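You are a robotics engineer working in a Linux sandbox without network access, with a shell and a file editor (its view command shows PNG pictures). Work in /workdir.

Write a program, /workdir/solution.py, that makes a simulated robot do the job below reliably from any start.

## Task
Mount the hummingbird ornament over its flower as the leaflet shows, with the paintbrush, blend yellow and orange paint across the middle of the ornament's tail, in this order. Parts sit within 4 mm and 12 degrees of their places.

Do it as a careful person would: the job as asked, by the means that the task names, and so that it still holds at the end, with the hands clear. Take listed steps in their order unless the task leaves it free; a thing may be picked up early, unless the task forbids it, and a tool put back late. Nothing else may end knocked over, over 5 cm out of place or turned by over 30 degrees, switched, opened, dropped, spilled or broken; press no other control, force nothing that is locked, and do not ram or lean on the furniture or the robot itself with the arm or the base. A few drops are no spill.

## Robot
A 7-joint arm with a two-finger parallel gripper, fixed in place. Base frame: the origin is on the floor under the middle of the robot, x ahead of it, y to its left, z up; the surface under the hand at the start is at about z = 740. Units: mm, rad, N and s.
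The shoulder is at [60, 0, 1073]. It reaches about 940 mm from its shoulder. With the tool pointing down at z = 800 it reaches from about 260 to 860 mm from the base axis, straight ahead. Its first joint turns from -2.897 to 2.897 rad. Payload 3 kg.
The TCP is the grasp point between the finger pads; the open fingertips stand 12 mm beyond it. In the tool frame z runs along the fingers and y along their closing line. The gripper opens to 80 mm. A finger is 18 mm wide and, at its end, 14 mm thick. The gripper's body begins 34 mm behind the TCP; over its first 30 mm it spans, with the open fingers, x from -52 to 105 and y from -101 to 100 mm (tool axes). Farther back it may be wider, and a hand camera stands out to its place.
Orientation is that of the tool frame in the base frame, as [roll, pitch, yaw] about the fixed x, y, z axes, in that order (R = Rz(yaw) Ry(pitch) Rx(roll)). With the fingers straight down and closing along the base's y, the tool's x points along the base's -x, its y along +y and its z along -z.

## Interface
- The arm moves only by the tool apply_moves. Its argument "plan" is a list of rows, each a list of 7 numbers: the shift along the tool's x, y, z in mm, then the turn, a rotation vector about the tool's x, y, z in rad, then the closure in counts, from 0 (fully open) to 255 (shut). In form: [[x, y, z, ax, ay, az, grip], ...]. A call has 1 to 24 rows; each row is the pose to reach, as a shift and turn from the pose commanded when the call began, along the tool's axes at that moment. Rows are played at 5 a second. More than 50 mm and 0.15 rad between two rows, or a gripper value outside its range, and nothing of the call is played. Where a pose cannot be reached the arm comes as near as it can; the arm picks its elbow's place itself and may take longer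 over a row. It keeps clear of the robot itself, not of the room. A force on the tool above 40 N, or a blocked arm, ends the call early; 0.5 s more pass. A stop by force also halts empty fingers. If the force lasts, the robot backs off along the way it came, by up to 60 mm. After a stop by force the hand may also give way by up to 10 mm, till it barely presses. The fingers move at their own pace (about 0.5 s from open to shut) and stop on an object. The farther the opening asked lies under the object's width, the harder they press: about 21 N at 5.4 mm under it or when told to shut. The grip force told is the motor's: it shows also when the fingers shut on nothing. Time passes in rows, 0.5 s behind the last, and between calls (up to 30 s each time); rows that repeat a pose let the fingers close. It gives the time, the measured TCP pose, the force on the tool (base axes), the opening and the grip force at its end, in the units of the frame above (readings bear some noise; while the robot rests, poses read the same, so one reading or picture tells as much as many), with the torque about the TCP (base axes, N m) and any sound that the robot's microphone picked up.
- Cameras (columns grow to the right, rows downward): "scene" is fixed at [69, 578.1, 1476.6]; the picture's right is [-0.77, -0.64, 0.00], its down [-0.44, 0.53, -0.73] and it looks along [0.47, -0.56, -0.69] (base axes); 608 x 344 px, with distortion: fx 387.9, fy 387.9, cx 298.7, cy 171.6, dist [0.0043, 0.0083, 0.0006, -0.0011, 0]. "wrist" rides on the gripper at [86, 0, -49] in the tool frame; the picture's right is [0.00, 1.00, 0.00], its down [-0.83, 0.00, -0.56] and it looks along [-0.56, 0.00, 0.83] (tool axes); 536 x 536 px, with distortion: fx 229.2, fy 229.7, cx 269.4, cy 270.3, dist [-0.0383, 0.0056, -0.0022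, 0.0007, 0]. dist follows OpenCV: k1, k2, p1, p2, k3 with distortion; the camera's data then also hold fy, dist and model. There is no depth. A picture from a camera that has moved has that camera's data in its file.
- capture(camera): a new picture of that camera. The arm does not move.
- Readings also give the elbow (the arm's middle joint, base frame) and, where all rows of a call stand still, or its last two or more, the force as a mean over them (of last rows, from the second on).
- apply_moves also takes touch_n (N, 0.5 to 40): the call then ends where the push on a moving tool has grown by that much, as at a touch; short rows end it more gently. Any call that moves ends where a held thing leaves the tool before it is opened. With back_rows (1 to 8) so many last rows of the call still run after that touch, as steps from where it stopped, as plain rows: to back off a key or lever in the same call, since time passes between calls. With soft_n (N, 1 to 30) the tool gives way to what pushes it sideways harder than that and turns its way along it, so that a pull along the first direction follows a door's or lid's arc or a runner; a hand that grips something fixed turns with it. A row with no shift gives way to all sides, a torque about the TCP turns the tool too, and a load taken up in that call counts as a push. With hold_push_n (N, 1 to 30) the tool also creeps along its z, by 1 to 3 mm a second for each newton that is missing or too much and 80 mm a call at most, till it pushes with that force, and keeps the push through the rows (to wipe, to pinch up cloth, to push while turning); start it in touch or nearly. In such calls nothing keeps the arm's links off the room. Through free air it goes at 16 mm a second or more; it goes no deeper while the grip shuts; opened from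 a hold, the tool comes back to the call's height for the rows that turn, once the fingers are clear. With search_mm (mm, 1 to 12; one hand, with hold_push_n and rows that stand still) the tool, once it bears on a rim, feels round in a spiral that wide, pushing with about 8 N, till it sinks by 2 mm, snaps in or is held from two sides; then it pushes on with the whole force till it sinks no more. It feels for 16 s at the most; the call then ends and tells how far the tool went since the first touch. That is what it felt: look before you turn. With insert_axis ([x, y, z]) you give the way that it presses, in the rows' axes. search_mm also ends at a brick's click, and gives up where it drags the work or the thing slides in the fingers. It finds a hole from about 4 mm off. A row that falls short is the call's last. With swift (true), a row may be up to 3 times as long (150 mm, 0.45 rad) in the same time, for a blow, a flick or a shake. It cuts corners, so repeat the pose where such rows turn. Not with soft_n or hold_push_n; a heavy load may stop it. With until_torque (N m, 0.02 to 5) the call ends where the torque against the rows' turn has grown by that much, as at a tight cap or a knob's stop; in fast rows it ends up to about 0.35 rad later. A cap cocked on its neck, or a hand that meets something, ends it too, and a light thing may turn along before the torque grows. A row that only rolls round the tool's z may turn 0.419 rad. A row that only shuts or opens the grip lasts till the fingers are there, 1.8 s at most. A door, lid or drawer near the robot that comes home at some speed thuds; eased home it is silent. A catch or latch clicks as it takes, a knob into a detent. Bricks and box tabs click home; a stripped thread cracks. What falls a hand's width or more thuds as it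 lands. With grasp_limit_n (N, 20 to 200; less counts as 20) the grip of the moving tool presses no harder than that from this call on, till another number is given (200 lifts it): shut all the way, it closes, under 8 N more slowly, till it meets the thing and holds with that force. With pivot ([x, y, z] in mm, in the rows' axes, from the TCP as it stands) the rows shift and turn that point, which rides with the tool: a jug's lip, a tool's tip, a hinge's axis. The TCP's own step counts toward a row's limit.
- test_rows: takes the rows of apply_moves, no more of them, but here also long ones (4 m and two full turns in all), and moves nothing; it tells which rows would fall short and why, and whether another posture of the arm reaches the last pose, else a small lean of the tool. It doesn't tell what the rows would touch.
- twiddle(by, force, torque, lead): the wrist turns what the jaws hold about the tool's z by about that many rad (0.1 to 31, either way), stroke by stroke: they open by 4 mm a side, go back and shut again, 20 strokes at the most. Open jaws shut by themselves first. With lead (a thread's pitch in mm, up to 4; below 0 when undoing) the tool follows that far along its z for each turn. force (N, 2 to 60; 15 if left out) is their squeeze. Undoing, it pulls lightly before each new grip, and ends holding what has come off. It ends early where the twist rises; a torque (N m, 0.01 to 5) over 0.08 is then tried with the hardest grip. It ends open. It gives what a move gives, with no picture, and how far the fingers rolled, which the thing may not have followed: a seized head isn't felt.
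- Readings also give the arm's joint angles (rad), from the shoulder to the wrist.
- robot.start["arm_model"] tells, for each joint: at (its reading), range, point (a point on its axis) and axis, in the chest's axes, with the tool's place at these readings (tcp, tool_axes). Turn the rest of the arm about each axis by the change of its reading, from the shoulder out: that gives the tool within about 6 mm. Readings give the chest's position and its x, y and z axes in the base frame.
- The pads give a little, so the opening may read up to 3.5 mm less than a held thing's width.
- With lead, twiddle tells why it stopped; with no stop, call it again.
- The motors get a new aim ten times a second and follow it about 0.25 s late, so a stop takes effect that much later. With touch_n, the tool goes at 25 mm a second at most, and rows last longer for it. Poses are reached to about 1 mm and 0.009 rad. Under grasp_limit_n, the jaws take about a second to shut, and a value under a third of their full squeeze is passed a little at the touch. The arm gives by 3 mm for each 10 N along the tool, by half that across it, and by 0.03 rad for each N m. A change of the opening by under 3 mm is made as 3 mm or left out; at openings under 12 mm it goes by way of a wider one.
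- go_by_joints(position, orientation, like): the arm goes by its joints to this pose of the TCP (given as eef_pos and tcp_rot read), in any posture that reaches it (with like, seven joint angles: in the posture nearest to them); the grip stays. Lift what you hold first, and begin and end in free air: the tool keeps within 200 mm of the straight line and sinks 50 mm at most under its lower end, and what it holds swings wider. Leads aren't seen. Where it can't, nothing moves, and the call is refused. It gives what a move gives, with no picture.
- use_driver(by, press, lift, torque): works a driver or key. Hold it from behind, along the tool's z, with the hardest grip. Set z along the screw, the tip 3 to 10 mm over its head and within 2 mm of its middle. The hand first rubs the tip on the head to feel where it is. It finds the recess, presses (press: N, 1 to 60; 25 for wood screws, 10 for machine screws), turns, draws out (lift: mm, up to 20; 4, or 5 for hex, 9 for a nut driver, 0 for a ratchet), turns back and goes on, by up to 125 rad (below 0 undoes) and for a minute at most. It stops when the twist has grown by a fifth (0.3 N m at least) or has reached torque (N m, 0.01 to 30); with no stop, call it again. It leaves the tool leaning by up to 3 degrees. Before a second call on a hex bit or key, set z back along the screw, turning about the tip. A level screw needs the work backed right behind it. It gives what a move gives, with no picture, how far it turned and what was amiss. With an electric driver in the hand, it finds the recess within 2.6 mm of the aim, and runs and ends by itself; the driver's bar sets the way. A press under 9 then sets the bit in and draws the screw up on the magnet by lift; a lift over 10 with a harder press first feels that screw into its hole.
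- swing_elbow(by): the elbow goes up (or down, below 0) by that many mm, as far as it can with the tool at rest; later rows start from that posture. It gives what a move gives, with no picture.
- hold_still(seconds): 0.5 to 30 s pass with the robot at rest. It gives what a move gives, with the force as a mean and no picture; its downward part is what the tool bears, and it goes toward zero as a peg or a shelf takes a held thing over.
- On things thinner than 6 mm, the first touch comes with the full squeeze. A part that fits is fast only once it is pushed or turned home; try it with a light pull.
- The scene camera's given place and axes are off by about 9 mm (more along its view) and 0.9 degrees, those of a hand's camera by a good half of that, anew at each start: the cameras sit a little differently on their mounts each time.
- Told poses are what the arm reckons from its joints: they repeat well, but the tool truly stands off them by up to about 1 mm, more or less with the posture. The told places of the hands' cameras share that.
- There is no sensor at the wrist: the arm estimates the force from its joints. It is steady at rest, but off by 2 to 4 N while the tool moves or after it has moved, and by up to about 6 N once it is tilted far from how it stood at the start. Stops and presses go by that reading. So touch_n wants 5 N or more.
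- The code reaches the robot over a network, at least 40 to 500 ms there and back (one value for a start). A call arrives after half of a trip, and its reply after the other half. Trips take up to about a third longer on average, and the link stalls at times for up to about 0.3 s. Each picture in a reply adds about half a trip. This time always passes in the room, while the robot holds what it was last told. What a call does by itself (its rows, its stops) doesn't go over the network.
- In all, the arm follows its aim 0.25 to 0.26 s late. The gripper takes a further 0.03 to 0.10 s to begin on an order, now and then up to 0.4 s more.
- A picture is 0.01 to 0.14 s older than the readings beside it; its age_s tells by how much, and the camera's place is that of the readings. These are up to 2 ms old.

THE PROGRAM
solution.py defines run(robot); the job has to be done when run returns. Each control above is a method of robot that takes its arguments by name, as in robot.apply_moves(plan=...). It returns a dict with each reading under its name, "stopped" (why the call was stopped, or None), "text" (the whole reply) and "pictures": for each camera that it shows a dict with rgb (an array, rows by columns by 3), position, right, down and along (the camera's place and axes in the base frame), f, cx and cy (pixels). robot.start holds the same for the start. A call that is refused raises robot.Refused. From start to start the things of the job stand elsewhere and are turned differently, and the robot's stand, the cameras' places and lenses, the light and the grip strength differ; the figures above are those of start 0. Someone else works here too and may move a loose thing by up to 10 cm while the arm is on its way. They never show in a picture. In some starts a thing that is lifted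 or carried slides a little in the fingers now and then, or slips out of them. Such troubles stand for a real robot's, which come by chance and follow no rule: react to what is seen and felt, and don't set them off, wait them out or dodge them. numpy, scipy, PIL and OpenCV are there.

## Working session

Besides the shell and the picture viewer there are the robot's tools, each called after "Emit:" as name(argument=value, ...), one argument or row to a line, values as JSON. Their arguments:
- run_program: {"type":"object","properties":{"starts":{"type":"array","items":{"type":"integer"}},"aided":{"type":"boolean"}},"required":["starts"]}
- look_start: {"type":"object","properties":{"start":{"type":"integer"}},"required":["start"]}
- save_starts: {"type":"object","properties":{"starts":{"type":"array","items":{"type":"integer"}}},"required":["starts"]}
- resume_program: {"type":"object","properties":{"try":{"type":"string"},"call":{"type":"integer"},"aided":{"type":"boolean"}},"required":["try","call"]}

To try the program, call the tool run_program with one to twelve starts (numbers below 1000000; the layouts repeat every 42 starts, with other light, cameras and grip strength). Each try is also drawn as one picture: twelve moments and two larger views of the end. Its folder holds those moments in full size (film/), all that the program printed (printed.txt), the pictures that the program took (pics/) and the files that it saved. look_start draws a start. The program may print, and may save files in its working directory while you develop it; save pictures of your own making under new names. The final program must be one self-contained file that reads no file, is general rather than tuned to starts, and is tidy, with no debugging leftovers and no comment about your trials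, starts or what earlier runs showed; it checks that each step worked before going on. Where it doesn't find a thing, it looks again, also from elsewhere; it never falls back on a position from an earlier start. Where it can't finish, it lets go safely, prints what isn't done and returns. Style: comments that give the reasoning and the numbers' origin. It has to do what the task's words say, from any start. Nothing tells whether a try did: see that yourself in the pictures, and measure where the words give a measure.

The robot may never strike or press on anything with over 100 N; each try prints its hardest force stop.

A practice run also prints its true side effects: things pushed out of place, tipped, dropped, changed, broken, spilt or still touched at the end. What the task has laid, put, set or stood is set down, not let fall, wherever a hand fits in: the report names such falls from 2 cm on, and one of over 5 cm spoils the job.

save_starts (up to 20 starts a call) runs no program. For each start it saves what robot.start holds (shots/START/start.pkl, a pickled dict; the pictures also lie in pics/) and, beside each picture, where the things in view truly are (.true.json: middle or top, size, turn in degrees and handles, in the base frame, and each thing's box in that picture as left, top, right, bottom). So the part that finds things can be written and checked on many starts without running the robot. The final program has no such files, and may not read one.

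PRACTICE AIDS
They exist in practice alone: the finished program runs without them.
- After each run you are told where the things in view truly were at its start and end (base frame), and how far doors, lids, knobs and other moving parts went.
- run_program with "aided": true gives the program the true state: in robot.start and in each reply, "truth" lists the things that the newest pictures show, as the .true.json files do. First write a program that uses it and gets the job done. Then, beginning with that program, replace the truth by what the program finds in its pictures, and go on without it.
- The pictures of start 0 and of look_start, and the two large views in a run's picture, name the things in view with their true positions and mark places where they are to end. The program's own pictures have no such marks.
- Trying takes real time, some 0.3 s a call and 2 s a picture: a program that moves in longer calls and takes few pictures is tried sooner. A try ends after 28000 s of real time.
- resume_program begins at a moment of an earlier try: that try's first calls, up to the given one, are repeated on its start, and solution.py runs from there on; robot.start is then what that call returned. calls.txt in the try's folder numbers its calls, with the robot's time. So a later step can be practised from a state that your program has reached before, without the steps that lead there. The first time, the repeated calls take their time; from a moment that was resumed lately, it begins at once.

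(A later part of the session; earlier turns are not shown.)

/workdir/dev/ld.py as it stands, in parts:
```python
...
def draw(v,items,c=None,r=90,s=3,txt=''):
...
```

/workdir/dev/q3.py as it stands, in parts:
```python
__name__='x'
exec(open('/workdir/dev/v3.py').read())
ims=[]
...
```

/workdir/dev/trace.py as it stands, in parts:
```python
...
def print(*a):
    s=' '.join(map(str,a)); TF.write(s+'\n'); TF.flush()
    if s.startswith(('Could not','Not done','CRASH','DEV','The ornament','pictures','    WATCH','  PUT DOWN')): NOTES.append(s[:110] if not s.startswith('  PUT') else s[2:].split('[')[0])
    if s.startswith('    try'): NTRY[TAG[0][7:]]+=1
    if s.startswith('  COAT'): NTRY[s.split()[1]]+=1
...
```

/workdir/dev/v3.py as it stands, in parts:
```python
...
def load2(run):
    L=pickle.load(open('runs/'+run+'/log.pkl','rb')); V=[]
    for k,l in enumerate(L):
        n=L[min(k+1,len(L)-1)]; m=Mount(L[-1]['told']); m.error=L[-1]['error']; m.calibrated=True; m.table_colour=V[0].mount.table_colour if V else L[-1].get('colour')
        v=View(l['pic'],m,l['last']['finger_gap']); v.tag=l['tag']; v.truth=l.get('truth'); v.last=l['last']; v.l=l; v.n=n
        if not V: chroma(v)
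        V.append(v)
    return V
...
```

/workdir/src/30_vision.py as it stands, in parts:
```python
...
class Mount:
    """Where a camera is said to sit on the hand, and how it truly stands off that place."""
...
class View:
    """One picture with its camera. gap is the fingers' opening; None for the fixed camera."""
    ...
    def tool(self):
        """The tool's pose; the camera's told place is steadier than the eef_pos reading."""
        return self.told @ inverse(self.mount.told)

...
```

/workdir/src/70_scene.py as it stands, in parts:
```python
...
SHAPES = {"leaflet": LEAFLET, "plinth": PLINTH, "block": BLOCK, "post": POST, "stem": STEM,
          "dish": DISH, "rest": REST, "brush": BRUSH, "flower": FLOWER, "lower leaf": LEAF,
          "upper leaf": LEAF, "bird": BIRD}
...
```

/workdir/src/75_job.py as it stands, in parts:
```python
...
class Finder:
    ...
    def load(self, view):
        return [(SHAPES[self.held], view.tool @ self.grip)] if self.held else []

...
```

View /workdir/dev/a.png

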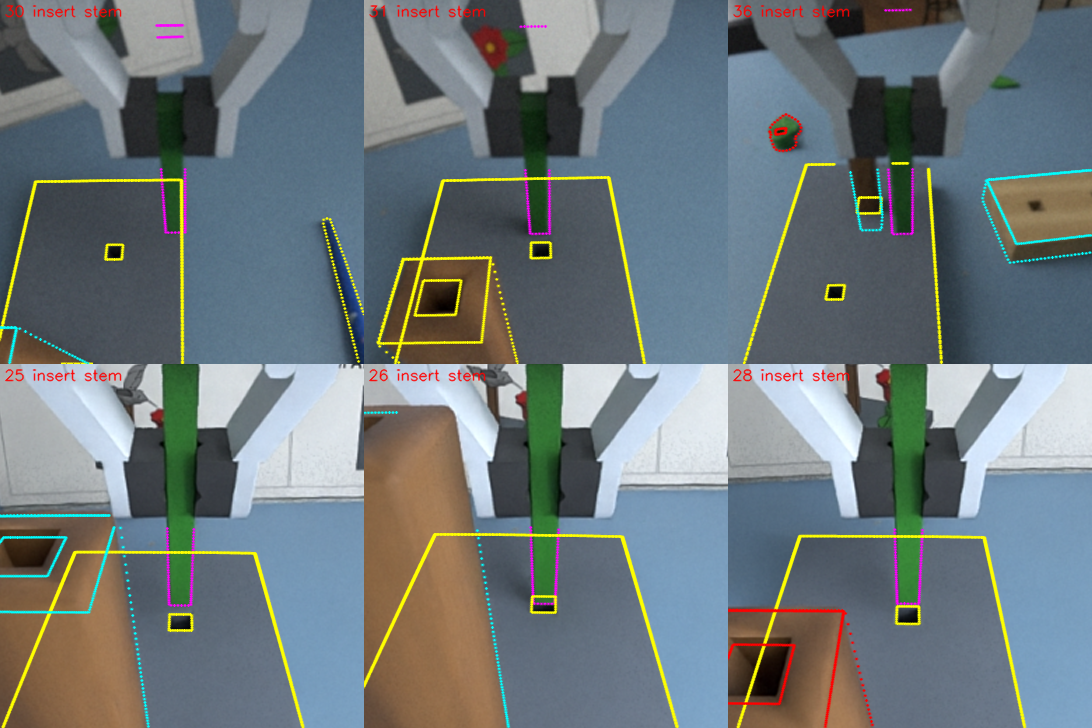

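```bash
cd /workdir && cat > dev/k1.py <<'EOF'
import re,glob,os
for d in sorted(glob.glob('runs/02[2357]_*')):
    f=d+'/trace.txt' if os.path.exists(d+'/trace.txt') else d+'/printed.txt'
    if not os.path.exists(f): continue
    L=open(f).read().split('\n'); name=None; last=None; out=[]
    for i,l in enumerate(L):
        m=re.match(r'  insert (.*) #',l)
        if m: name=m[1]; first=True
        m=re.match(r'    grip p(\d+) q(\S+) (\[.*?\]) (\S+) truth d(\[.*?\]) yaw\S+ tilt(\d+)',l)
        if m: last=m
        m=re.match(r'    try #\d+ (\[.*?\]) (rim (\S+)|IN)',l)
        if m and last:
            if first and m[3]:
                nxt=next((x for x in L[i+1:i+4] if x.startswith('    grip')),'')
                n=re.match(r'    grip p(\d+) q(\S+) (\[.*?\]) (\S+) truth d(\[.*?\]) yaw\S+ tilt(\d+)',nxt)
                print(d[5:],name,'p'+last[1],'err',last[5],'tilt',last[6],'touch',m[3],'->',n and (n[3],n[4],n[5],n[6]))
            first=False
EOF
python3 dev/k1.py; cut -c1-150 runs/027_start95/trace.txt | sed -n '5,75p'
```

```text
022_start3 flower p57 err [0.8, -0.5, 0.1] tilt 1 touch -3.2 -> ('[2.7, -1.8]', '8.8', '[-2.1, -1.1, 2.8]', '6')
022_start30 post p31 err [1.3, 0.1, 0.6] tilt 1 touch 1.8 -> ('[1.6, -0.2]', '-0.8', '[0.8, -0.3, 0.4]', '1')
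023_start10 post p19 err [-0.3, -0.0, -1.2] tilt 2 touch -1.6 -> ('[-0.5, -1.7]', '1.6', '[-0.4, -0.4, 0.6]', '2')
023_start10 stem p39 err [-0.7, 0.2, -0.7] tilt 1 touch -0.9 -> ('[0.3, -0.5]', '0.4', '[-0.3, -0.5, 0.3]', '1')
023_start10 flower p83 err [0.2, -0.4, 0.8] tilt 1 touch -2.9 -> ('[3.3, -2.4]', '-0.4', '[-2.5, -0.9, 3.4]', '3')
023_start10 bird p98 err [0.8, -0.7, -0.1] tilt 1 touch -0.8 -> ('[0.2, -0.0]', '-0.2', '[1.1, -0.9, 0.3]', '2')
023_start30 post p20 err [0.0, 0.1, 0.7] tilt 1 touch 0.1 -> ('[0.0, 0.0]', '-0.0', '[-0.6, 0.3, 0.7]', '1')
023_start30 lower leaf p41 err [-1.9, 0.7, -0.8] tilt 0 touch -0.1 -> ('[0.2, -0.2]', '0.1', '[-1.6, 0.4, -0.3]', '0')
023_start30 flower p61 err [4.9, -2.3, 3.1] tilt 6 touch 3.1 -> ('[-2.8, 5.6]', '9.4', '[2.0, -0.4, -0.4]', '5')
023_start6 flower p53 err [1.3, -1.3, 0.2] tilt 1 touch -3.8 -> ('[2.9, -3.0]', '8.4', '[0.9, 1.3, 2.7]', '6')
025_start44 stem p29 err [-0.9, -0.0, -1.1] tilt 1 touch -0.7 -> ('[0.9, -1.0]', '4.1', '[2.1, 0.1, 0.4]', '1')
027_start56 post p20 err [-1.5, 1.0, -2.2] tilt 2 touch -2.6 -> ('[6.3, -2.7]', '-4.8', '[2.4, -1.5, -0.2]', '2')
027_start56 stem p32 err [-1.7, 1.6, -1.6] tilt 2 touch -1.3 -> ('[3.3, -1.5]', '-3.1', '[1.1, -0.0, -0.1]', '1')
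027_start66 stem p25 err [-0.3, 0.0, -0.4] tilt 0 touch -1.4 -> ('[5.4, -1.6]', '-7.0', '[-0.9, -4.1, 0.4]', '0')
027_start73 post p19 err [1.4, 0.9, -1.1] tilt 1 touch -1.0 -> ('[-0.3, -1.2]', '0.1', '[1.1, 0.8, 0.4]', '1')
027_start73 flower p59 err [2.1, 0.5, 0.6] tilt 1 touch -2.5 -> ('[2.5, -1.9]', '4.6', '[-0.4, -0.7, 3.3]', '2')
027_start74 post p20 err [0.5, 0.2, 3.7] tilt 4 touch 3.7 -> ('[0.1, 3.5]', '-2.8', '[0.2, 0.1, 0.7]', '5')
027_start75 post p19 err [0.8, 1.1, 0.3] tilt 0 touch -1.5 -> ('[2.6, -1.4]', '-1.5', '[0.5, 0.3, 1.4]', '0')
027_start78 post p17 err [0.4, 0.3, -1.8] tilt 2 touch -1.8 -> ('[-0.6, -1.8]', '1.4', '[0.4, -0.3, -0.0]', '2')
027_start95 post p18 err [2.4, 0.8, -3.7] tilt 2 touch -3.8 -> ('[8.7, -2.9]', '-5.8', '[-3.0, 2.8, -0.4]', '2')
027_start95 post p24 err [-2.6, 2.5, -0.4] tilt 7 touch -5.9 -> ('[0.1, 0.3]', '0.7', '[-3.5, 3.1, -0.8]', '6')
027_start95 post p43 err [0.0, 1.9, -3.2] tilt 4 touch -3.0 -> ('[5.4, -2.0]', '-3.7', '[-2.6, 2.7, -0.2]', '4')
    #34 1 {'grasp_limit_n': 25.0} -> z811.2 gap14.0 F[0.7, 1.0, -0.7] 
  insert post #35 [(0.0, 0)]
    grip p16 q0.82 [0.9, 2.3] -2.3 truth d[2.9, 0.2, -3.2] yaw161.0 tilt0 z[805.0, 896.0] 
    grip p17 q0.83 [0.1, 0.1] 0.2 truth d[2.4, 0.9, -4.1] yaw161.0 tilt2 z[780.0, 870.0] 
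    grip p18 q0.83 [0.0, -0.0] 0.1 truth d[2.4, 0.8, -3.7] yaw161.0 tilt2 z[776.0, 866.0] 
    try #44 [0.0, 0.0] rim -3.8
    grip p19 q0.76 [8.7, -2.9] -5.8 truth d[-3.0, 2.8, -0.4] yaw161.0 tilt2 z[766.0, 856.0] felt
    grip p20 q0.76 [-0.2, 0.1] 0.3 truth d[-2.6, 2.0, -0.4] yaw161.0 tilt2 z[775.0, 866.0] 
    grip p21 q0.77 [-0.2, 0.0] 0.1 truth d[-2.8, 2.5, 0.1] yaw161.0 tilt7 z[772.0, 863.0] 
    try #50 [0.0, 0.0] IN
Could not mount the post: the post does not go down into its seat.
  insert post #54 [(0.0, 0)]
    grip p22 q0.77 [-0.3, 0.1] -0.2 truth d[-3.0, 1.8, -0.4] yaw160.0 tilt7 z[805.0, 896.0] 
    grip p23 q0.76 [-0.1, 0.1] 0.3 truth d[-2.4, 2.1, -0.7] yaw160.0 tilt7 z[777.0, 868.0] 
    grip p24 q0.75 [-0.1, 0.1] 0.2 truth d[-2.6, 2.5, -0.4] yaw160.0 tilt7 z[772.0, 863.0] 
    try #62 [0.0, 0.0] rim -5.9
    grip p25 q0.75 [0.1, 0.3] 0.7 truth d[-3.5, 3.1, -0.8] yaw159.0 tilt6 z[760.0, 852.0] 
    grip p26 q0.75 [-0.5, -0.0] -1.0 truth d[-2.6, 2.0, -1.6] yaw159.0 tilt6 z[769.0, 860.0] 
    grip p27 q0.76 [-0.2, 0.1] 0.0 truth d[-2.4, 2.2, -1.7] yaw159.0 tilt6 z[772.0, 863.0] 
    try #69 [0.0, 0.0] rim -5.7
    grip p28 q0.76 [-0.2, 0.1] 0.0 truth d[-1.8, 2.5, -1.3] yaw160.0 tilt7 z[763.0, 854.0] 
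    try #72 [0.8, -0.3] rim -1.7
    grip p29 q0.75 [-0.2, 0.1] 0.2 truth d[-1.9, 2.1, -1.4] yaw159.0 tilt6 z[763.0, 854.0] 
    try #75 [-0.7, 0.3] rim -1.9
    grip p30 q0.76 [-0.2, 0.1] 0.1 truth d[-1.6, 1.9, -1.4] yaw159.0 tilt6 z[763.0, 855.0] 
    try #78 [0.3, 0.7] rim -6.2
    grip p31 q0.76 [-0.3, 0.1] 0.0 truth d[-2.0, 2.4, -1.4] yaw159.0 tilt6 z[762.0, 853.0] 
    try #81 [-0.3, -0.8] rim -5.0
    grip p32 q0.77 [-0.2, 0.1] 0.2 truth d[-1.3, 2.0, -1.7] yaw159.0 tilt6 z[764.0, 855.0] 
    grip p33 q0.79 [-0.2, 0.1] 0.4 truth d[-1.5, 2.7, -1.7] yaw159.0 tilt6 z[773.0, 864.0] 
    try #86 [1.0, 0.5] rim -5.6
    grip p34 q0.76 [-0.3, 0.1] -0.0 truth d[-1.4, 2.4, -2.0] yaw159.0 tilt6 z[761.0, 853.0] 
    try #89 [0.5, -1.0] rim -5.8
    grip p35 q0.77 [-0.3, 0.1] -0.1 truth d[-0.5, 1.9, -1.7] yaw159.0 tilt5 z[762.0, 853.0] 
    try #92 [-0.5, 1.0] rim -2.4
    grip p36 q0.76 [-0.0, 0.1] 1.3 truth d[-0.8, 2.0, -1.7] yaw159.0 tilt5 z[764.0, 855.0] 
    try #95 [-1.0, -0.5] rim -2.2
    grip p37 q0.77 [-0.2, 0.1] 0.5 truth d[-1.0, 1.9, -2.2] yaw159.0 tilt4 z[764.0, 855.0] 
    try #98 [1.5, -0.6] rim -1.7
    grip p38 q0.77 [-0.5, 0.0] -1.1 truth d[-0.5, 1.5, -2.5] yaw159.0 tilt4 z[765.0, 855.0] 
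    try #101 [-1.5, 0.6] rim -2.6
    grip p39 q0.78 [-0.1, 0.1] 0.9 truth d[-1.1, 2.2, -2.8] yaw159.0 tilt5 z[764.0, 855.0] 
    try #104 [1.8, 0.2] rim -3.9
    grip p40 q0.78 [-0.4, 0.0] -0.2 truth d[0.2, 1.6, -2.9] yaw158.0 tilt4 z[765.0, 856.0] 
    try #106 [1.2, -1.3] IN
Could not mount the post: the post does not go down into its seat.
  insert post #110 [(0.0, 0)]
    grip p41 q0.80 [-0.3, 0.0] -0.0 truth d[0.4, 1.2, -2.7] yaw159.0 tilt5 z[807.0, 897.0] 
    grip p42 q0.81 [-0.2, 0.1] 0.5 truth d[0.5, 1.6, -2.9] yaw158.0 tilt4 z[779.0, 869.0] 
    grip p43 q0.81 [-0.3, 0.1] 0.4 truth d[0.0, 1.9, -3.2] yaw158.0 tilt4 z[774.0, 865.0] 
    try #118 [0.0, 0.0] rim -3.0
    grip p44 q0.74 [5.4, -2.0] -3.7 truth d[-2.6, 2.7, -0.2] yaw158.0 tilt4 z[765.0, 856.0] felt
    grip p45 q0.75 [-0.2, 0.1] 0.3 truth d[-2.6, 2.7, -0.7] yaw158.0 tilt4 z[774.0, 864.0] 
    grip p46 q0.75 [-0.2, 0.0] 0.1 truth d[-2.6, 2.7, -0.9] yaw157.0 tilt7 z[772.0, 863.0] 
    try #125 [0.0, 0.0] rim -2.9
    grip p47 q0.78 [-3.4, 1.4] 1.4 truth d[-0.2, 2.0, -2.1] yaw158.0 tilt7 z[763.0, 854.0] 
    try #128 [0.7, -0.3] rim -4.5
    grip p48 q0.76 [-0.2, 0.1] 0.2 truth d[0.1, 2.3, -2.7] yaw158.0 tilt5 z[764.0, 855.0] 
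    try #131 [-0.7, 0.3] rim -2.8
    grip p49 q0.79 [-0.3, -0.0] 0.1 truth d[-0.3, 1.8, -2.2] yaw158.0 tilt5 z[765.0, 856.0] 
    try #134 [0.3, 0.7] rim -2.7
    grip p50 q0.80 [-0.3, 0.1] 0.4 truth d[-0.1, 2.0, -3.0] yaw158.0 tilt5 z[764.0, 855.0] 
    try #137 [-0.3, -0.7] rim -2.7
    grip p51 q0.80 [-0.3, 0.2] 0.1 truth d[0.0, 1.4, -2.7] yaw158.0 tilt4 z[765.0, 856.0] 
    grip p52 q0.82 [-0.3, 0.1] 0.4 truth d[0.3, 1.5, -2.6] yaw158.0 tilt4 z[774.0, 865.0] 
    try #142 [1.0, 0.4] rim -2.9
    grip p53 q0.81 [-0.3, 0.1] 0.0 truth d[0.8, 2.1, -3.2] yaw158.0 tilt4 z[765.0, 856.0] 
    try #145 [0.5, -1.0] rim -3.1
    grip p54 q0.78 [-0.3, 0.1] 0.2 truth d[1.2, 1.3, -2.7] yaw158.0 tilt4 z[765.0, 856.0] 
    try #148 [-0.5, 1.0] rim -3.0
    grip p55 q0.79 [-0.2, 0.1] 0.0 truth d[0.8, 1.0, -3.9] yaw158.0 tilt3 z[765.0, 856.0] 
```

```bash
cd /workdir && for s in 95 56 74 78; do grep -A6 "take post" runs/027_start$s/trace.txt | head -7 | cut -c1-130; done; cat > dev/v5.py <<'EOF'
# v5 run:idx ... : tall crops with the believed held pose (magenta)
__name__='x'
exec(open('/workdir/dev/v3.py').read())
def one(run,k):
    L=pickle.load(open('runs/'+run+'/log.pkl','rb')); l=L[k]; n=L[min(k+1,len(L)-1)]
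    m=Mount(L[-1]['told']); m.error=L[-1]['error']; m.calibrated=True; m.table_colour=L[-1]['colour']
    v=View(l['pic'],m,l['last']['finger_gap']); v.l,v.n,v.truth,v.tag=l,n,l.get('truth'),l['tag']; return v
if sys.argv[0].endswith('v5.py'):
    ims=[]
    for spec in sys.argv[1:]:
        run,k=spec.split(':'); v=one(run,int(k)); n=v.n if v.n['held']==v.l['held'] else v.l
        im=draw(v,[(SHAPES[n['held']],v.tool@n['grip'])],c=(268,380),r=156,s=2.4,txt='')[:,225:-225].copy()
        cv2.putText(im,spec[9:],(4,740),0,0.6,(0,0,255)); ims.append(im)
    cv2.imwrite('dev/a.png',np.hstack(ims))
EOF
python3 dev/v5.py 027_start95:16 027_start56:18 027_start74:18 027_start78:15 027_start66:26
```

```text
  take post #28 at [0.0, 0.0, 68.0] z [0.0, 0.0, -1.0] y [-1.0, 0.0, 0.0]
    #34 1 {'grasp_limit_n': 25.0} -> z811.2 gap14.0 F[0.7, 1.0, -0.7] 
  insert post #35 [(0.0, 0)]
    grip p16 q0.82 [0.9, 2.3] -2.3 truth d[2.9, 0.2, -3.2] yaw161.0 tilt0 z[805.0, 896.0] 
    grip p17 q0.83 [0.1, 0.1] 0.2 truth d[2.4, 0.9, -4.1] yaw161.0 tilt2 z[780.0, 870.0] 
    grip p18 q0.83 [0.0, -0.0] 0.1 truth d[2.4, 0.8, -3.7] yaw161.0 tilt2 z[776.0, 866.0] 
    try #44 [0.0, 0.0] rim -3.8
  take post #32 at [0.0, 0.0, 68.0] z [0.0, 0.17, -0.98] y [-1.0, 0.0, 0.0]
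    #38 1 {'grasp_limit_n': 25.0} -> z812.0 gap13.9 F[0.2, 0.2, -1.0] 
  insert post #39 [(0.0, 0)]
    grip p18 q0.98 [-0.1, 0.0] 0.0 truth d[-0.8, 0.8, 0.1] yaw60.0 tilt0 z[805.0, 895.0] 
    grip p19 q0.98 [0.5, 2.1] -1.4 truth d[-1.7, 1.5, -1.9] yaw60.0 tilt1 z[776.0, 866.0] 
    grip p20 q1.00 [-0.0, 0.0] 0.0 truth d[-1.5, 1.0, -2.2] yaw61.0 tilt2 z[774.0, 864.0] 
    try #48 [0.0, 0.0] rim -2.6
  take post #33 at [0.0, 0.0, 68.0] z [0.0, 0.0, -1.0] y [0.0, -1.0, 0.0]
    #39 1 {'grasp_limit_n': 25.0} -> z812.8 gap14.0 F[-1.0, -1.7, 1.7] 
  insert post #40 [(0.0, 0)]
    grip p18 q0.93 [-1.8, -4.5] 4.4 truth d[0.4, 0.5, 5.1] yaw12.0 tilt0 z[804.0, 895.0] 
    grip p19 q0.95 [0.1, 0.9] -0.2 truth d[0.5, 0.4, 3.9] yaw12.0 tilt4 z[771.0, 862.0] 
    grip p20 q0.96 [-0.1, -0.3] 0.2 truth d[0.5, 0.2, 3.7] yaw12.0 tilt4 z[768.0, 859.0] 
    try #49 [0.0, 0.0] rim 3.7
  take post #26 at [0.0, 0.0, 68.0] z [0.0, -0.17, -0.98] y [1.0, 0.0, 0.0]
    #32 1 {'grasp_limit_n': 25.0} -> z812.7 gap14.0 F[-1.8, 2.5, 0.6] 
  insert post #33 [(0.0, 0)]
    grip p15 q1.00 [1.2, 1.8] -1.5 truth d[-0.3, 0.3, -1.5] yaw-82.0 tilt0 z[805.0, 895.0] 
    grip p16 q0.99 [0.1, -0.0] 0.1 truth d[-0.2, 0.1, -1.4] yaw-82.0 tilt2 z[778.0, 868.0] 
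    grip p17 q1.00 [0.0, -0.0] 0.0 truth d[0.4, 0.3, -1.8] yaw-81.0 tilt2 z[774.0, 864.0] 
    try #41 [0.0, 0.0] rim -1.8
```

View /workdir/dev/a.png

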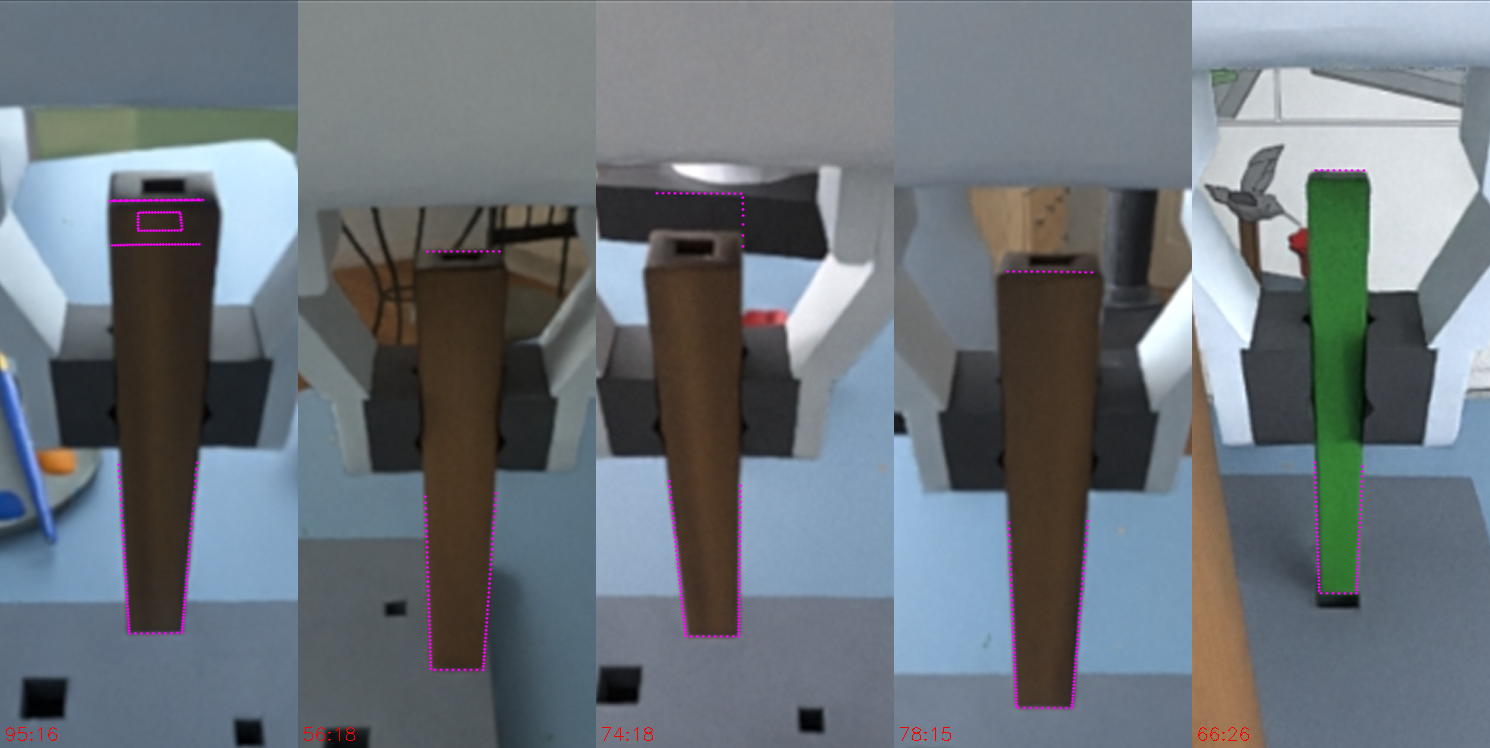

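```bash
cd /workdir && grep -n "^POST\|^STEM" -A4 src/40_shapes.py | head -30; sed -n 1,62p src/40_shapes.py
```

```text
94:POST_HOLE, STEM_HOLE = (-35.0, 5.0), (31.0, -8.0)
95-PLINTH = Shape(
96-    [box(79.7, 44.7, 0, PLINTH_TOP)],
97-    [square(*POST_HOLE, 7.45, 7.45, PLINTH_TOP), square(*STEM_HOLE, 4.4, 4.4, PLINTH_TOP),
98-     square(0, 0, 79.7, 44.7, PLINTH_TOP)],
--
110:POST = Shape(
111-    [box(6.85, 6.85, 0, POST_LENGTH)],
112-    [square(0, 0, 2.8, 2.8, POST_LENGTH), square(0, 0, 6.75, 6.75, POST_LENGTH)],
113-    [("oak", grid([-5, 5], [-5, 5], np.linspace(3, 88, 10)), 1.0),
114-     ("warm", grid([-5, 5], [-5, 5], [30, 60, POST_LENGTH]), 0.3)], spacing=4)
115:STEM = Shape(
116-    [box(3.85, 3.85, 0, STEM_LENGTH)], [square(0, 0, 3.8, 3.8, STEM_LENGTH)],
117-    [("green", grid([-2.5, 2.5], [-2.5, 2.5], np.linspace(2, 66, 10)), 1.0)], spacing=4)
118-
119-BLADE = np.array([(x, side * y, z) for side in (1, -1) for z in (0, 3.3) for x, y in [


# ---------------------------------------------------------------------------------------------
# The things' shapes, measured from close pictures of the hand camera. Each has its origin in
# the middle of its foot, but for the brush, whose origin is its middle.
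# ---------------------------------------------------------------------------------------------

def square(x, y, half_x, half_y, z):
    return np.array([(x + i * half_x, y + j * half_y, z)
                     for i, j in [(1, 1), (-1, 1), (-1, -1), (1, -1)]], float)


def box(half_x, half_y, low, high):
    return np.vstack([square(0, 0, half_x, half_y, low), square(0, 0, half_x, half_y, high)])


def grid(xs, ys, zs):
    return np.stack(np.meshgrid(xs, ys, zs, indexing="ij"), -1).reshape(-1, 3).astype(float)


def border(half_x, half_y, z):
    return np.vstack([grid(np.linspace(-half_x, half_x, 9), [-half_y, half_y], z),
                      grid([-half_x, half_x], np.linspace(-half_y, half_y, 8)[1:-1], z)])


def rings(*sections, sides=24):
    """A solid of revolution about z from (height, radius) pairs."""
    angles = np.arange(sides) * 2 * math.pi / sides
    return np.vstack([np.c_[r * np.cos(angles), r * np.sin(angles), np.full(sides, z)]
                      for z, r in sections])


def balls(*spheres):
    """Points on spheres (x, y, z, radius), whose convex hull is a rounded solid."""
    k = np.arange(60) + 0.5
    z = 1 - 2 * k / len(k)
    ball = np.c_[np.sqrt(1 - z * z) * np.cos(2.39996 * k), np.sqrt(1 - z * z) * np.sin(2.39996 * k), z]
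    return np.vstack([np.add(s[:3], s[3] * ball) for s in spheres])


def end_over_end(length):
    return shift(z=length) @ turn(math.pi * X)


def thinned(points, spacing):
    return points[np.unique(np.round(points / spacing), axis=0, return_index=True)[1]]


class Shape:
    """Convex pieces, marks (outlines on faces that look along +z) and colour patches.

    A patch is (colour class, points, weight); one of negative weight lies just outside the
    thing, where its colour has to end. The first patch has the thing's main colour. outlined
    limits the fitted outline to so many of the pieces. solids are the pieces as they are felt,
    where that differs from their looks."""

    def __init__(self, pieces, marks=(), patches=(), spacing=5.0, outlined=None, solids=None):
        self.pieces = [piece[ConvexHull(piece).vertices] for piece in pieces]
        self.solids = solids or self.pieces
        self.marks, self.patches, self.outlined = marks, patches, outlined or len(pieces)
        self.colour = patches[0][0] if patches else None
        self.corners = np.vstack(self.pieces)
```

```bash
cd /workdir && wc -l src/* && cat build.sh && ls runs | tail -20
```

```text
   175 src/10_geom.py
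   111 src/20_room.py
   253 src/30_vision.py
   188 src/40_shapes.py
    48 src/45_stances.py
   214 src/50_colour.py
   106 src/55_held.py
    85 src/60_arm.py
   135 src/70_scene.py
   145 src/72_grasps.py
   335 src/75_job.py
   233 src/80_mount.py
   216 src/85_paint.py
    76 src/90_run.py
  2320 total
#!/bin/sh
# build.sh [final]
cd /workdir
if [ "$1" = final ]; then cat src/[1-9]*.py > solution.py; else cat src/[1-9]*.py dev/trace.py $1 > solution.py; fi
python3 -c "import ast;ast.parse(open('solution.py').read())"
021_start0
022_start3
022_start30
023_start10
023_start17
023_start30
023_start6
024_start17
025_start44
025_start59
025_start66
025_start73
027_start56
027_start66
027_start73
027_start74
027_start75
027_start78
027_start82
027_start95
```

```bash
cd /workdir && cat src/55_held.py
```

```text
# ---------------------------------------------------------------------------------------------
# What the fingers hold. The pads fix all but three freedoms: a part may slide along them (the
# tool's x and z) and pivot between them (about its y).
# ---------------------------------------------------------------------------------------------

STILL = np.array([0.7, 0.3, 0.7, 0.012, 0.02, 0.012])
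SLID = np.array([2.5, 0.3, 2.5, 0.012, 0.15, 0.012])
WOBBLED = np.array([2.5, 1.0, 2.5, 0.07, 0.15, 0.07])
SLIDE_COST = 4.5      # a slide has to explain this many more points of the silhouette


class HeldPart:
    """Finds the held part's pose in one picture. grip is its last known pose in the tool frame;
    behind lists the things (shape, pose) whose colours must not be taken for its own."""

    def __init__(self, view, shape, grip, behind):
        self.view, self.shape, self.before = view, shape, view.tool @ grip
        local = apply(grip, shape.cloud) * (1, 0, 1)
        pinched = local[(np.abs(local - 2 * Z) < 10).all(1)]
        self.pads = view.tool @ pose(pinched.mean(0) if len(pinched) else 2 * Z)
        self.own = np.max([colour_map(view, name) for name, _, weight in shape.patches if weight > 0.25], 0)
        self.only_own = self.own * view.unhidden()
        # Faces in the hand's shadow are too dark to show their colour.
        self.own = np.maximum(self.own, colour_map(view, "shade"))
        for other, T in behind:
            if other is not PLINTH and apply(inverse(view.camera @ shift(z=20)) @ T, other.corners)[:, 2].min() > 0:
                self.only_own[cv2.dilate(view.silhouette(other.pieces, T), np.ones((5, 5), np.uint8)) > 0] = 0

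    def misses(self, T, shifts):
        """For copies of a pose moved by the shifts: how much of the silhouette is not borne out.

        It wants a step in the picture, with the part's colour on its inside only. The three
        freedoms move it up and down the picture, so its level stretches count most."""
        view = self.view
        points, normals, _ = contour(view, self.shape.pieces, T)
        marks, mark_normals = marks_in_view(view, self.shape, T)
        outer = np.arange(len(points) + len(marks)) < len(points)
        points, normals = np.vstack([points, marks]), np.vstack([normals, mark_normals])
        pixels = view.project(apply(T, points) + np.reshape(shifts, (-1, 1, 3)))
        step = sample(view.image, pixels + 1.5 * normals) - sample(view.image, pixels - 1.5 * normals)
        miss = np.where(outer, 0.6, 0.3) * np.maximum(0, 1 - np.linalg.norm(step, axis=-1) / 20) - 0.15
        if self.shape is not BIRD:
            miss += outer * (1 - sample(self.own, pixels - 2.5 * normals)
                             + 0.6 * sample(self.only_own, pixels + 2.5 * normals))
        return (miss * sample(view.unhidden(), pixels)) @ (0.1 + normals[:, 1] ** 2)

    def guesses(self, T, count=4):
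        """The likeliest slides and pivots, from a grid over all three."""
        local = inverse(self.pads) @ T
        focus = self.shape.marks[1].mean(0) if self.shape is BRUSH else self.shape.middle
        sight = unit((self.view.camera[:3, 3] - apply(T, focus)) @ self.pads[:3, :3] * (1, 0, 1))
        # Across the line of sight a mm is 2 px; along it the picture changes little.
        shifts = grid(np.arange(-10, 10.1, 0.8), np.arange(-6, 6.1, 3), 0)[:, :2] @ [np.cross(Y, sight), sight]
        lever = np.linalg.norm(apply(local, self.shape.corners)[:, [0, 2]], axis=1).max()
        angles = np.linspace(-0.5, 0.5, 2 * int(lever / 3) + 1)
        changes = np.vstack([np.c_[shifts, np.tile(angle * Y, (len(shifts), 1))] for angle in angles])
        costs = ((changes / SLID) ** 2).sum(1) + np.concatenate(
            [self.misses(self.pads @ turn(angle * Y) @ local, shifts @ self.pads[:3, :3].T) for angle in angles])
        best = []
        for _ in range(count):
            best.append(changes[costs.argmin()])
            costs[(np.abs(changes - best[-1]) < (3, 1, 3, 1, 0.06, 1)).all(1)] = math.inf
        return best

    def fit(self, height=None):
        """The part's pose in the tool frame, and the fit's quality. height is that of the part's
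        origin, if a touch has told it."""
        view, shape, T = self.view, self.shape, self.before
        # Wings and petals are no flat plates, so these also settle out of the pads' plane.
        still = STILL * (3 if shape is BIRD else 1)
        slid = WOBBLED if shape in (BIRD, FLOWER) else SLID
        options = []
        for start in [None, np.zeros(6)] + self.guesses(T):
            spread = still if start is None else slid
            found, support = fit([view], shape, T, spread, self.pads, (), (4, 3, 2, 2), start, height)
            change = inverse(self.pads) @ found @ inverse(T) @ self.pads
            oddness = np.sum((np.r_[change[:3, 3], rotvec(change)] / spread) ** 2) + (0 if start is None else SLIDE_COST)
            options.append((self.misses(found, (0, 0, 0))[0] + oddness, found, support))
        _, found, support = min(options, key=lambda option: option[0])
        points = apply(found, shape.patches[0][1])
        points = points[in_sight(view, points)]
        share = sample(self.own, view.project(points)).mean() if len(points) > 2 else support
        return inverse(view.tool) @ found, (support + share) / 2


class HeldBrush(HeldPart):
    def misses(self, T, shifts):
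        """The brush runs straight up the picture, so only what changes along it tells its pose:
        its colours, and the steps at both ends of ferrule and bristles."""
        view = self.view

        def seen(image, points):
            return sample(image, view.project(apply(T, points) + np.reshape(shifts, (-1, 1, 3))))

        def share(colour, low, high, z):
            return seen(colour_map(view, colour), grid(np.linspace(low, high, 8), 0, z)).mean(-1)

        miss = (12 * (2 - share("blue", 33, 39.5, 4.2) - share("warm", 41, 47, 4.2))
                + 6 * (share("warm", 90, 96, 0) - share("warm", 83, 89, 0))
                + 6 * (share("blue", -104, -92, 0) - share("blue", -86, -74, 0)))
        for mark in self.shape.marks:
            step = (seen(view.image, mark + 0.6 * X) - seen(view.image, mark - 0.6 * X)).mean(1)
            miss -= 3 * np.log1p(np.linalg.norm(step, axis=-1) / 5)
        return miss
```

```bash
cd /workdir && cat src/80_mount.py
```

```text
# ---------------------------------------------------------------------------------------------
# Mounting the parts
# ---------------------------------------------------------------------------------------------

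HOVER = 12.0        # from this high the camera sees under the part to the mouth of its seat
# The seats have 1 mm of play, so tries 0.8 mm apart leave no gap. The tries reach farther along
# the camera's view, where a picture tells least.
TRIES = sorted(grid(np.arange(-3, 4) * 0.8, np.arange(-2, 3) * 0.8, 0), key=lambda p: math.hypot(p[0], 1.4 * p[1]))


class Assembler(Handler):
    def seat_pose(self, name, height=0.0):
        """Where a part belongs, or so much farther up its holder. The holder's measured pose
        gives the place, the plinth the turn."""
        seat = SEATS[name]
        T = self.scene.poses[seat.holder] @ shift(z=height) @ seat.place
        return T if seat.holder == "plinth" else pose(T[:3, 3], (self.seat_pose(seat.holder) @ seat.place)[:3, :3])

    def tool_at(self, name, way, height):
        return self.seat_pose(name, height) @ way @ inverse(self.grip)

    def height_over_seat(self, name, way):
        return (self.arm.pose @ self.grip @ inverse(way))[2, 3] - self.seat_pose(name)[2, 3]

    def ways_in(self, name, grasp, points, margin=2.0):
        """How a part can be mounted with a grasp, the cheapest first: (cost, turn, height of the
        release). The palm may meet the stem before a leaf is down; the leaf then slides the rest."""
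        ways, seat = [], SEATS[name]
        for way in seat.turns:
            T = self.seat_pose(name) @ way @ grasp.tool
            if T[2, 2] > 0.1 or clearance(shift(z=seat.travel + HOVER + 10) @ T, grasp.width, points) < margin + 2:
                ways.append((math.inf, way, 0))
                continue
            # From less than 25 degrees above it, the camera misjudges how far off the mouth is.
            eye = apply(shift(z=HOVER) @ T, self.arm.mount.told[:3, 3]) - self.seat_pose(name)[:3, 3]
            blind = 5 * max(0.0, math.sin(25 * DEG) - unit(eye)[2])
            ways.append(min(((pose_cost(shift(z=early) @ T, grasp, points, margin) + blind + 0.05 * early, way, early)
                             for early in ((0, 3, 6, 9, 12) if SHAPES[name] is LEAF else (0,))),
                            key=lambda option: option[0]))
        if name == "flower":
            # Its eight petals do not tell how its square socket lies, so two turns are needed.
            pairs = [[a, b] for a, b in zip(ways, ways[1:] + ways[:1])]
            return sorted(min(pairs, key=lambda pair: pair[0][0] + pair[1][0]), key=lambda option: -option[0])
        return [min(ways, key=lambda option: option[0])]

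    def mounting_use(self, name):
        points, costs = self.scene.cloud(name), {}

        def use(grasp):
            key = grasp.tool.tobytes()
            if key not in costs:
                costs[key] = self.ways_in(name, grasp, points)[0][0] if grasp.cost < MOVING_ONLY else math.inf
            return costs[key]

        return use

    def sight(self, name, views, T, spread, starts):
        """Fits a thing near a pose; returns its pose and the share of its outline that is seen.

        Parallel edges are easily taken for each other, so the fit is begun from several sides:
        from the pose itself, and from each of the starts (changes of it) both ways."""
        hiding = self.scene.known(name) + self.load(views[-1])
        fits = [fit(views, SHAPES[name], T, spread, T, hiding, (4, 3, 2, 2), start)
                for start in [np.zeros(6), *starts, *np.negative(starts)]]
        return max([(fits[0][0], fits[0][1] + 0.04)] + fits[1:], key=lambda option: option[1])

    def sight_plinth(self, view):
        """The fit leaves room for the arm's own error in height and tilt, which a low view would
        otherwise take for a shift; that part of it is then dropped."""
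        before = self.scene.poses["plinth"]
        T, support = self.sight("plinth", [view], before, (2, 2, 0.5, 0.003, 0.003, 0.03), 4 * np.eye(6)[:2])
        if support > 0.6:
            change = inverse(before) @ T
            self.scene.note("plinth", before @ shift(*change[:2, 3]) @ turn(rotvec(change)[2] * Z))
        return support > 0.6

    def sight_holder(self, name, view):
        """Updates plinth and holder from the picture that also shows the held part, so that the
        camera's remaining error is the same for both. False if the holder's top is not seen."""
        scene, holder = self.scene, SEATS[name].holder
        if not self.sight_plinth(view):
            self.find("plinth")
            raise Setback("the plinth was not where it had been")
        if holder == "plinth":
            return True
        whole = in_sight(view, apply(scene.poses[holder], SHAPES[holder].marks[-1]), self.load(view)).all()
        if whole:
            # Post and stem have 1 mm of play in holes 16 mm deep, so they may lean by 3.5 degrees.
            T, support = self.sight(holder, [view], self.seat_pose(holder), (0.5, 0.5, 0, 0.03, 0.03, 0.05),
                                    0.04 * np.eye(6)[3:5])
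        else:
            T, support = self.sight(holder, [view], scene.poses[holder], (0.3, 0.3, 0, 0.008, 0.008, 0.02), [])
        if support > 0.6:
            scene.poses[holder] = T
        return whole and support > 0.6

    def approach(self, name, way):
        """Stops high up and to one side, where the held part cannot hide its holder."""
        high, room = self.tool_at(name, way, SEATS[name].travel + 45), self.room()
        aside = unit(np.cross(Z, apply(high, self.arm.mount.told[:3, 3]) - high[:3, 3]))
        self.go(max((pose(side * aside) @ high for side in (35, -35)), key=lambda T: min(room(T), 30) - strain(T)))
        view = self.look()
        self.check_grip(view)
        if not self.sight_holder(name, view):
            self.confirm(SEATS[name].holder)
        self.go(self.tool_at(name, way, SEATS[name].travel + HOVER + 5))

    def align(self, name, way):
        """Brings the held part over the mouth of its seat; returns the tool's pose."""
        for _ in range(5):
            view = self.look()
            self.check_grip(view)
            self.sight_holder(name, view)
            goal = self.tool_at(name, way, SEATS[name].travel + HOVER)
            distance, angle = difference(view.tool @ self.grip, goal @ self.grip)
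            if distance < 1.2 and angle < 1.5 * DEG:
                return view.tool
            if min(map(self.room(), line(view.tool, goal, 8))) < 2:
                raise Regrip(f"the {name} has turned too far in the fingers")
            self.arm.slide(goal, 4, view.tool)
        raise Setback(f"the {name} could not be lined up")

    def try_mouth(self, name, way, offset, origin):
        """Lowers the part through the mouth of its seat. If it meets the rim, it comes back up
        and the height of that touch is returned."""
        arm, travel = self.arm, SEATS[name].travel
        over, inside = (pose(offset) @ self.tool_at(name, way, travel + h) for h in (3, -8))
        # At 0.8 mm a row, the arm's lag adds only some 3 N to a touch.
        arm.play(line(origin, over, 2.5, 0.06) + line(over, inside, 0.8), origin, touch_n=6)
        if arm.gap < EMPTY:
            raise Setback(f"the {name} has slipped out")
        height = self.height_over_seat(name, way) - travel
        if height < -6.5:       # more than a picture misjudges the height by
            return None
        arm.slide(shift(z=3 - min(height, 0)) @ arm.pose, 1.5)
        return height

    def enter(self, name, ways):
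        """Finds the seat's mouth by eye, and where that misses, by feel; returns the way that fits."""
        arm, travel = self.arm, SEATS[name].travel
        self.approach(name, ways[0][1])
        for offsets in (TRIES[:1], TRIES[:5], TRIES[5:13]):
            for _, way, early in ways:
                origin = self.align(name, way)
                for offset in offsets:
                    sight = turn(heading(apply(origin, arm.mount.told[:3, 3]) - origin[:3, 3]) * Z)
                    touch = self.try_mouth(name, way, apply(sight, offset), origin)
                    if touch is None:
                        return way, early
                    view = arm.look()
                    origin = view.tool
                    # The touch tells how far from the camera the part is, which no picture does.
                    felt = (arm.pose @ self.grip)[2, 3] - touch if abs(touch) < 4.5 else None
                    self.check_grip(view, felt if len(offsets) == 1 else None)
                arm.slide(shift(z=HOVER - 3) @ arm.pose, 4)
        raise Regrip(f"the {name} does not find its seat")

    def push_home(self, name, way, early):
        """Down along the holder, which now guides the part: till it bears, or to the release height."""
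        for force in (7, 12):
            left = self.height_over_seat(name, way)
            if left > early + 2.5:
                down = self.seat_pose(name, early or -4)[:3, 3] - self.seat_pose(name, left)[:3, 3]
                self.arm.slide(pose(down) @ self.arm.pose, 1.5, touch_n=force)
        engaged = SEATS[name].travel - self.height_over_seat(name, way)
        if engaged < min(9.0, 0.65 * SEATS[name].travel):
            self.lift(engaged + 5)      # let go here, it might topple
            raise Setback(f"the {name} does not go down into its seat")

    def before_camera(self, name):
        """Whether the camera has a part's seat near and well within its view."""
        local = apply(inverse(self.arm.pose @ self.arm.mount.told) @ self.seat_pose(name), SHAPES[name].middle)
        return bool(np.linalg.norm(local) < 240 and angle_between(local, Z) < 38 * DEG)

    def confirm(self, name):
        """Looks whether a part sits in its seat. If not, it and what rests on it count as loose."""
        scene, views, T, support = self.scene, [], None, 0.0
        for side in [None] * self.before_camera(name) + [70, -70, 0, 120]:
            view = (self.look() if side is None else
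                    self.look_at(apply(self.seat_pose(name), SHAPES[name].middle), 150, 50, side))
            if not self.sight_plinth(view):
                if side is not None:
                    self.find("plinth")     # someone may have moved it
                    views = []
                continue
            views.append(view)
            T, support = self.sight(name, views, self.seat_pose(name), (1, 1, 3, 0.05, 0.05, 0.1), 2 * np.eye(6)[:3])
            distance, angle = difference(T, self.seat_pose(name))
            # The task's 4 mm and 12 degrees, less what one picture, or several, may be off.
            if support > 0.6 and distance < 2.5 + 0.3 * len(views) and angle < (8 + 0.7 * len(views)) * DEG:
                scene.poses[name] = self.seat_pose(name)
                scene.mounted += [name] * (name not in scene.mounted)
                return
        scene.poses[name] = T if support > 0.6 else self.seat_pose(name)
        scene.mounted = [part for part in scene.mounted if name not in (part, SEATS[part].holder)]
        raise Setback(f"the {name} does not sit in its place")

    def confirm_all(self):
        """Post and stem are mostly hidden by now; what they carry tells how they stand."""
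        for name in ("bird", "flower", "upper leaf", "lower leaf"):
            self.confirm(name)

    def take_off(self, name):
        options = self.grasp_options(name)
        self.scene.mounted.remove(name)
        self.move(name, options, self.mounting_use(name))

    def mount(self, name):
        if self.held not in (None, name):
            self.lay_aside(self.mounting_use(self.held))
        if name in self.lost_at and np.linalg.norm((self.lost_at[name] - self.seat_pose(name)[:3, 3])[:2]) < 5:
            del self.lost_at[name]      # lost right over its seat, it may have dropped in
            return self.confirm(name)
        order = list(SEATS)
        if self.held is None:
            # If it has come off again, the later parts are in the hand's way.
            for later in order[:order.index(name):-1]:
                if later in self.scene.mounted:
                    self.take_off(later)
            self.fetch(name, self.mounting_use(name))
        try:
            ways = self.ways_in(name, self.present_grasp(), self.scene.cloud(), 0.3)
            if ways[0][0] == math.inf:
                raise Regrip(f"the {name} cannot be mounted as it is held")
            way, early = self.enter(name, ways)
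        except Regrip:
            self.lay_aside(self.mounting_use(name))
            raise
        self.push_home(name, way, early)
        self.let_go()
        self.confirm(name)
```

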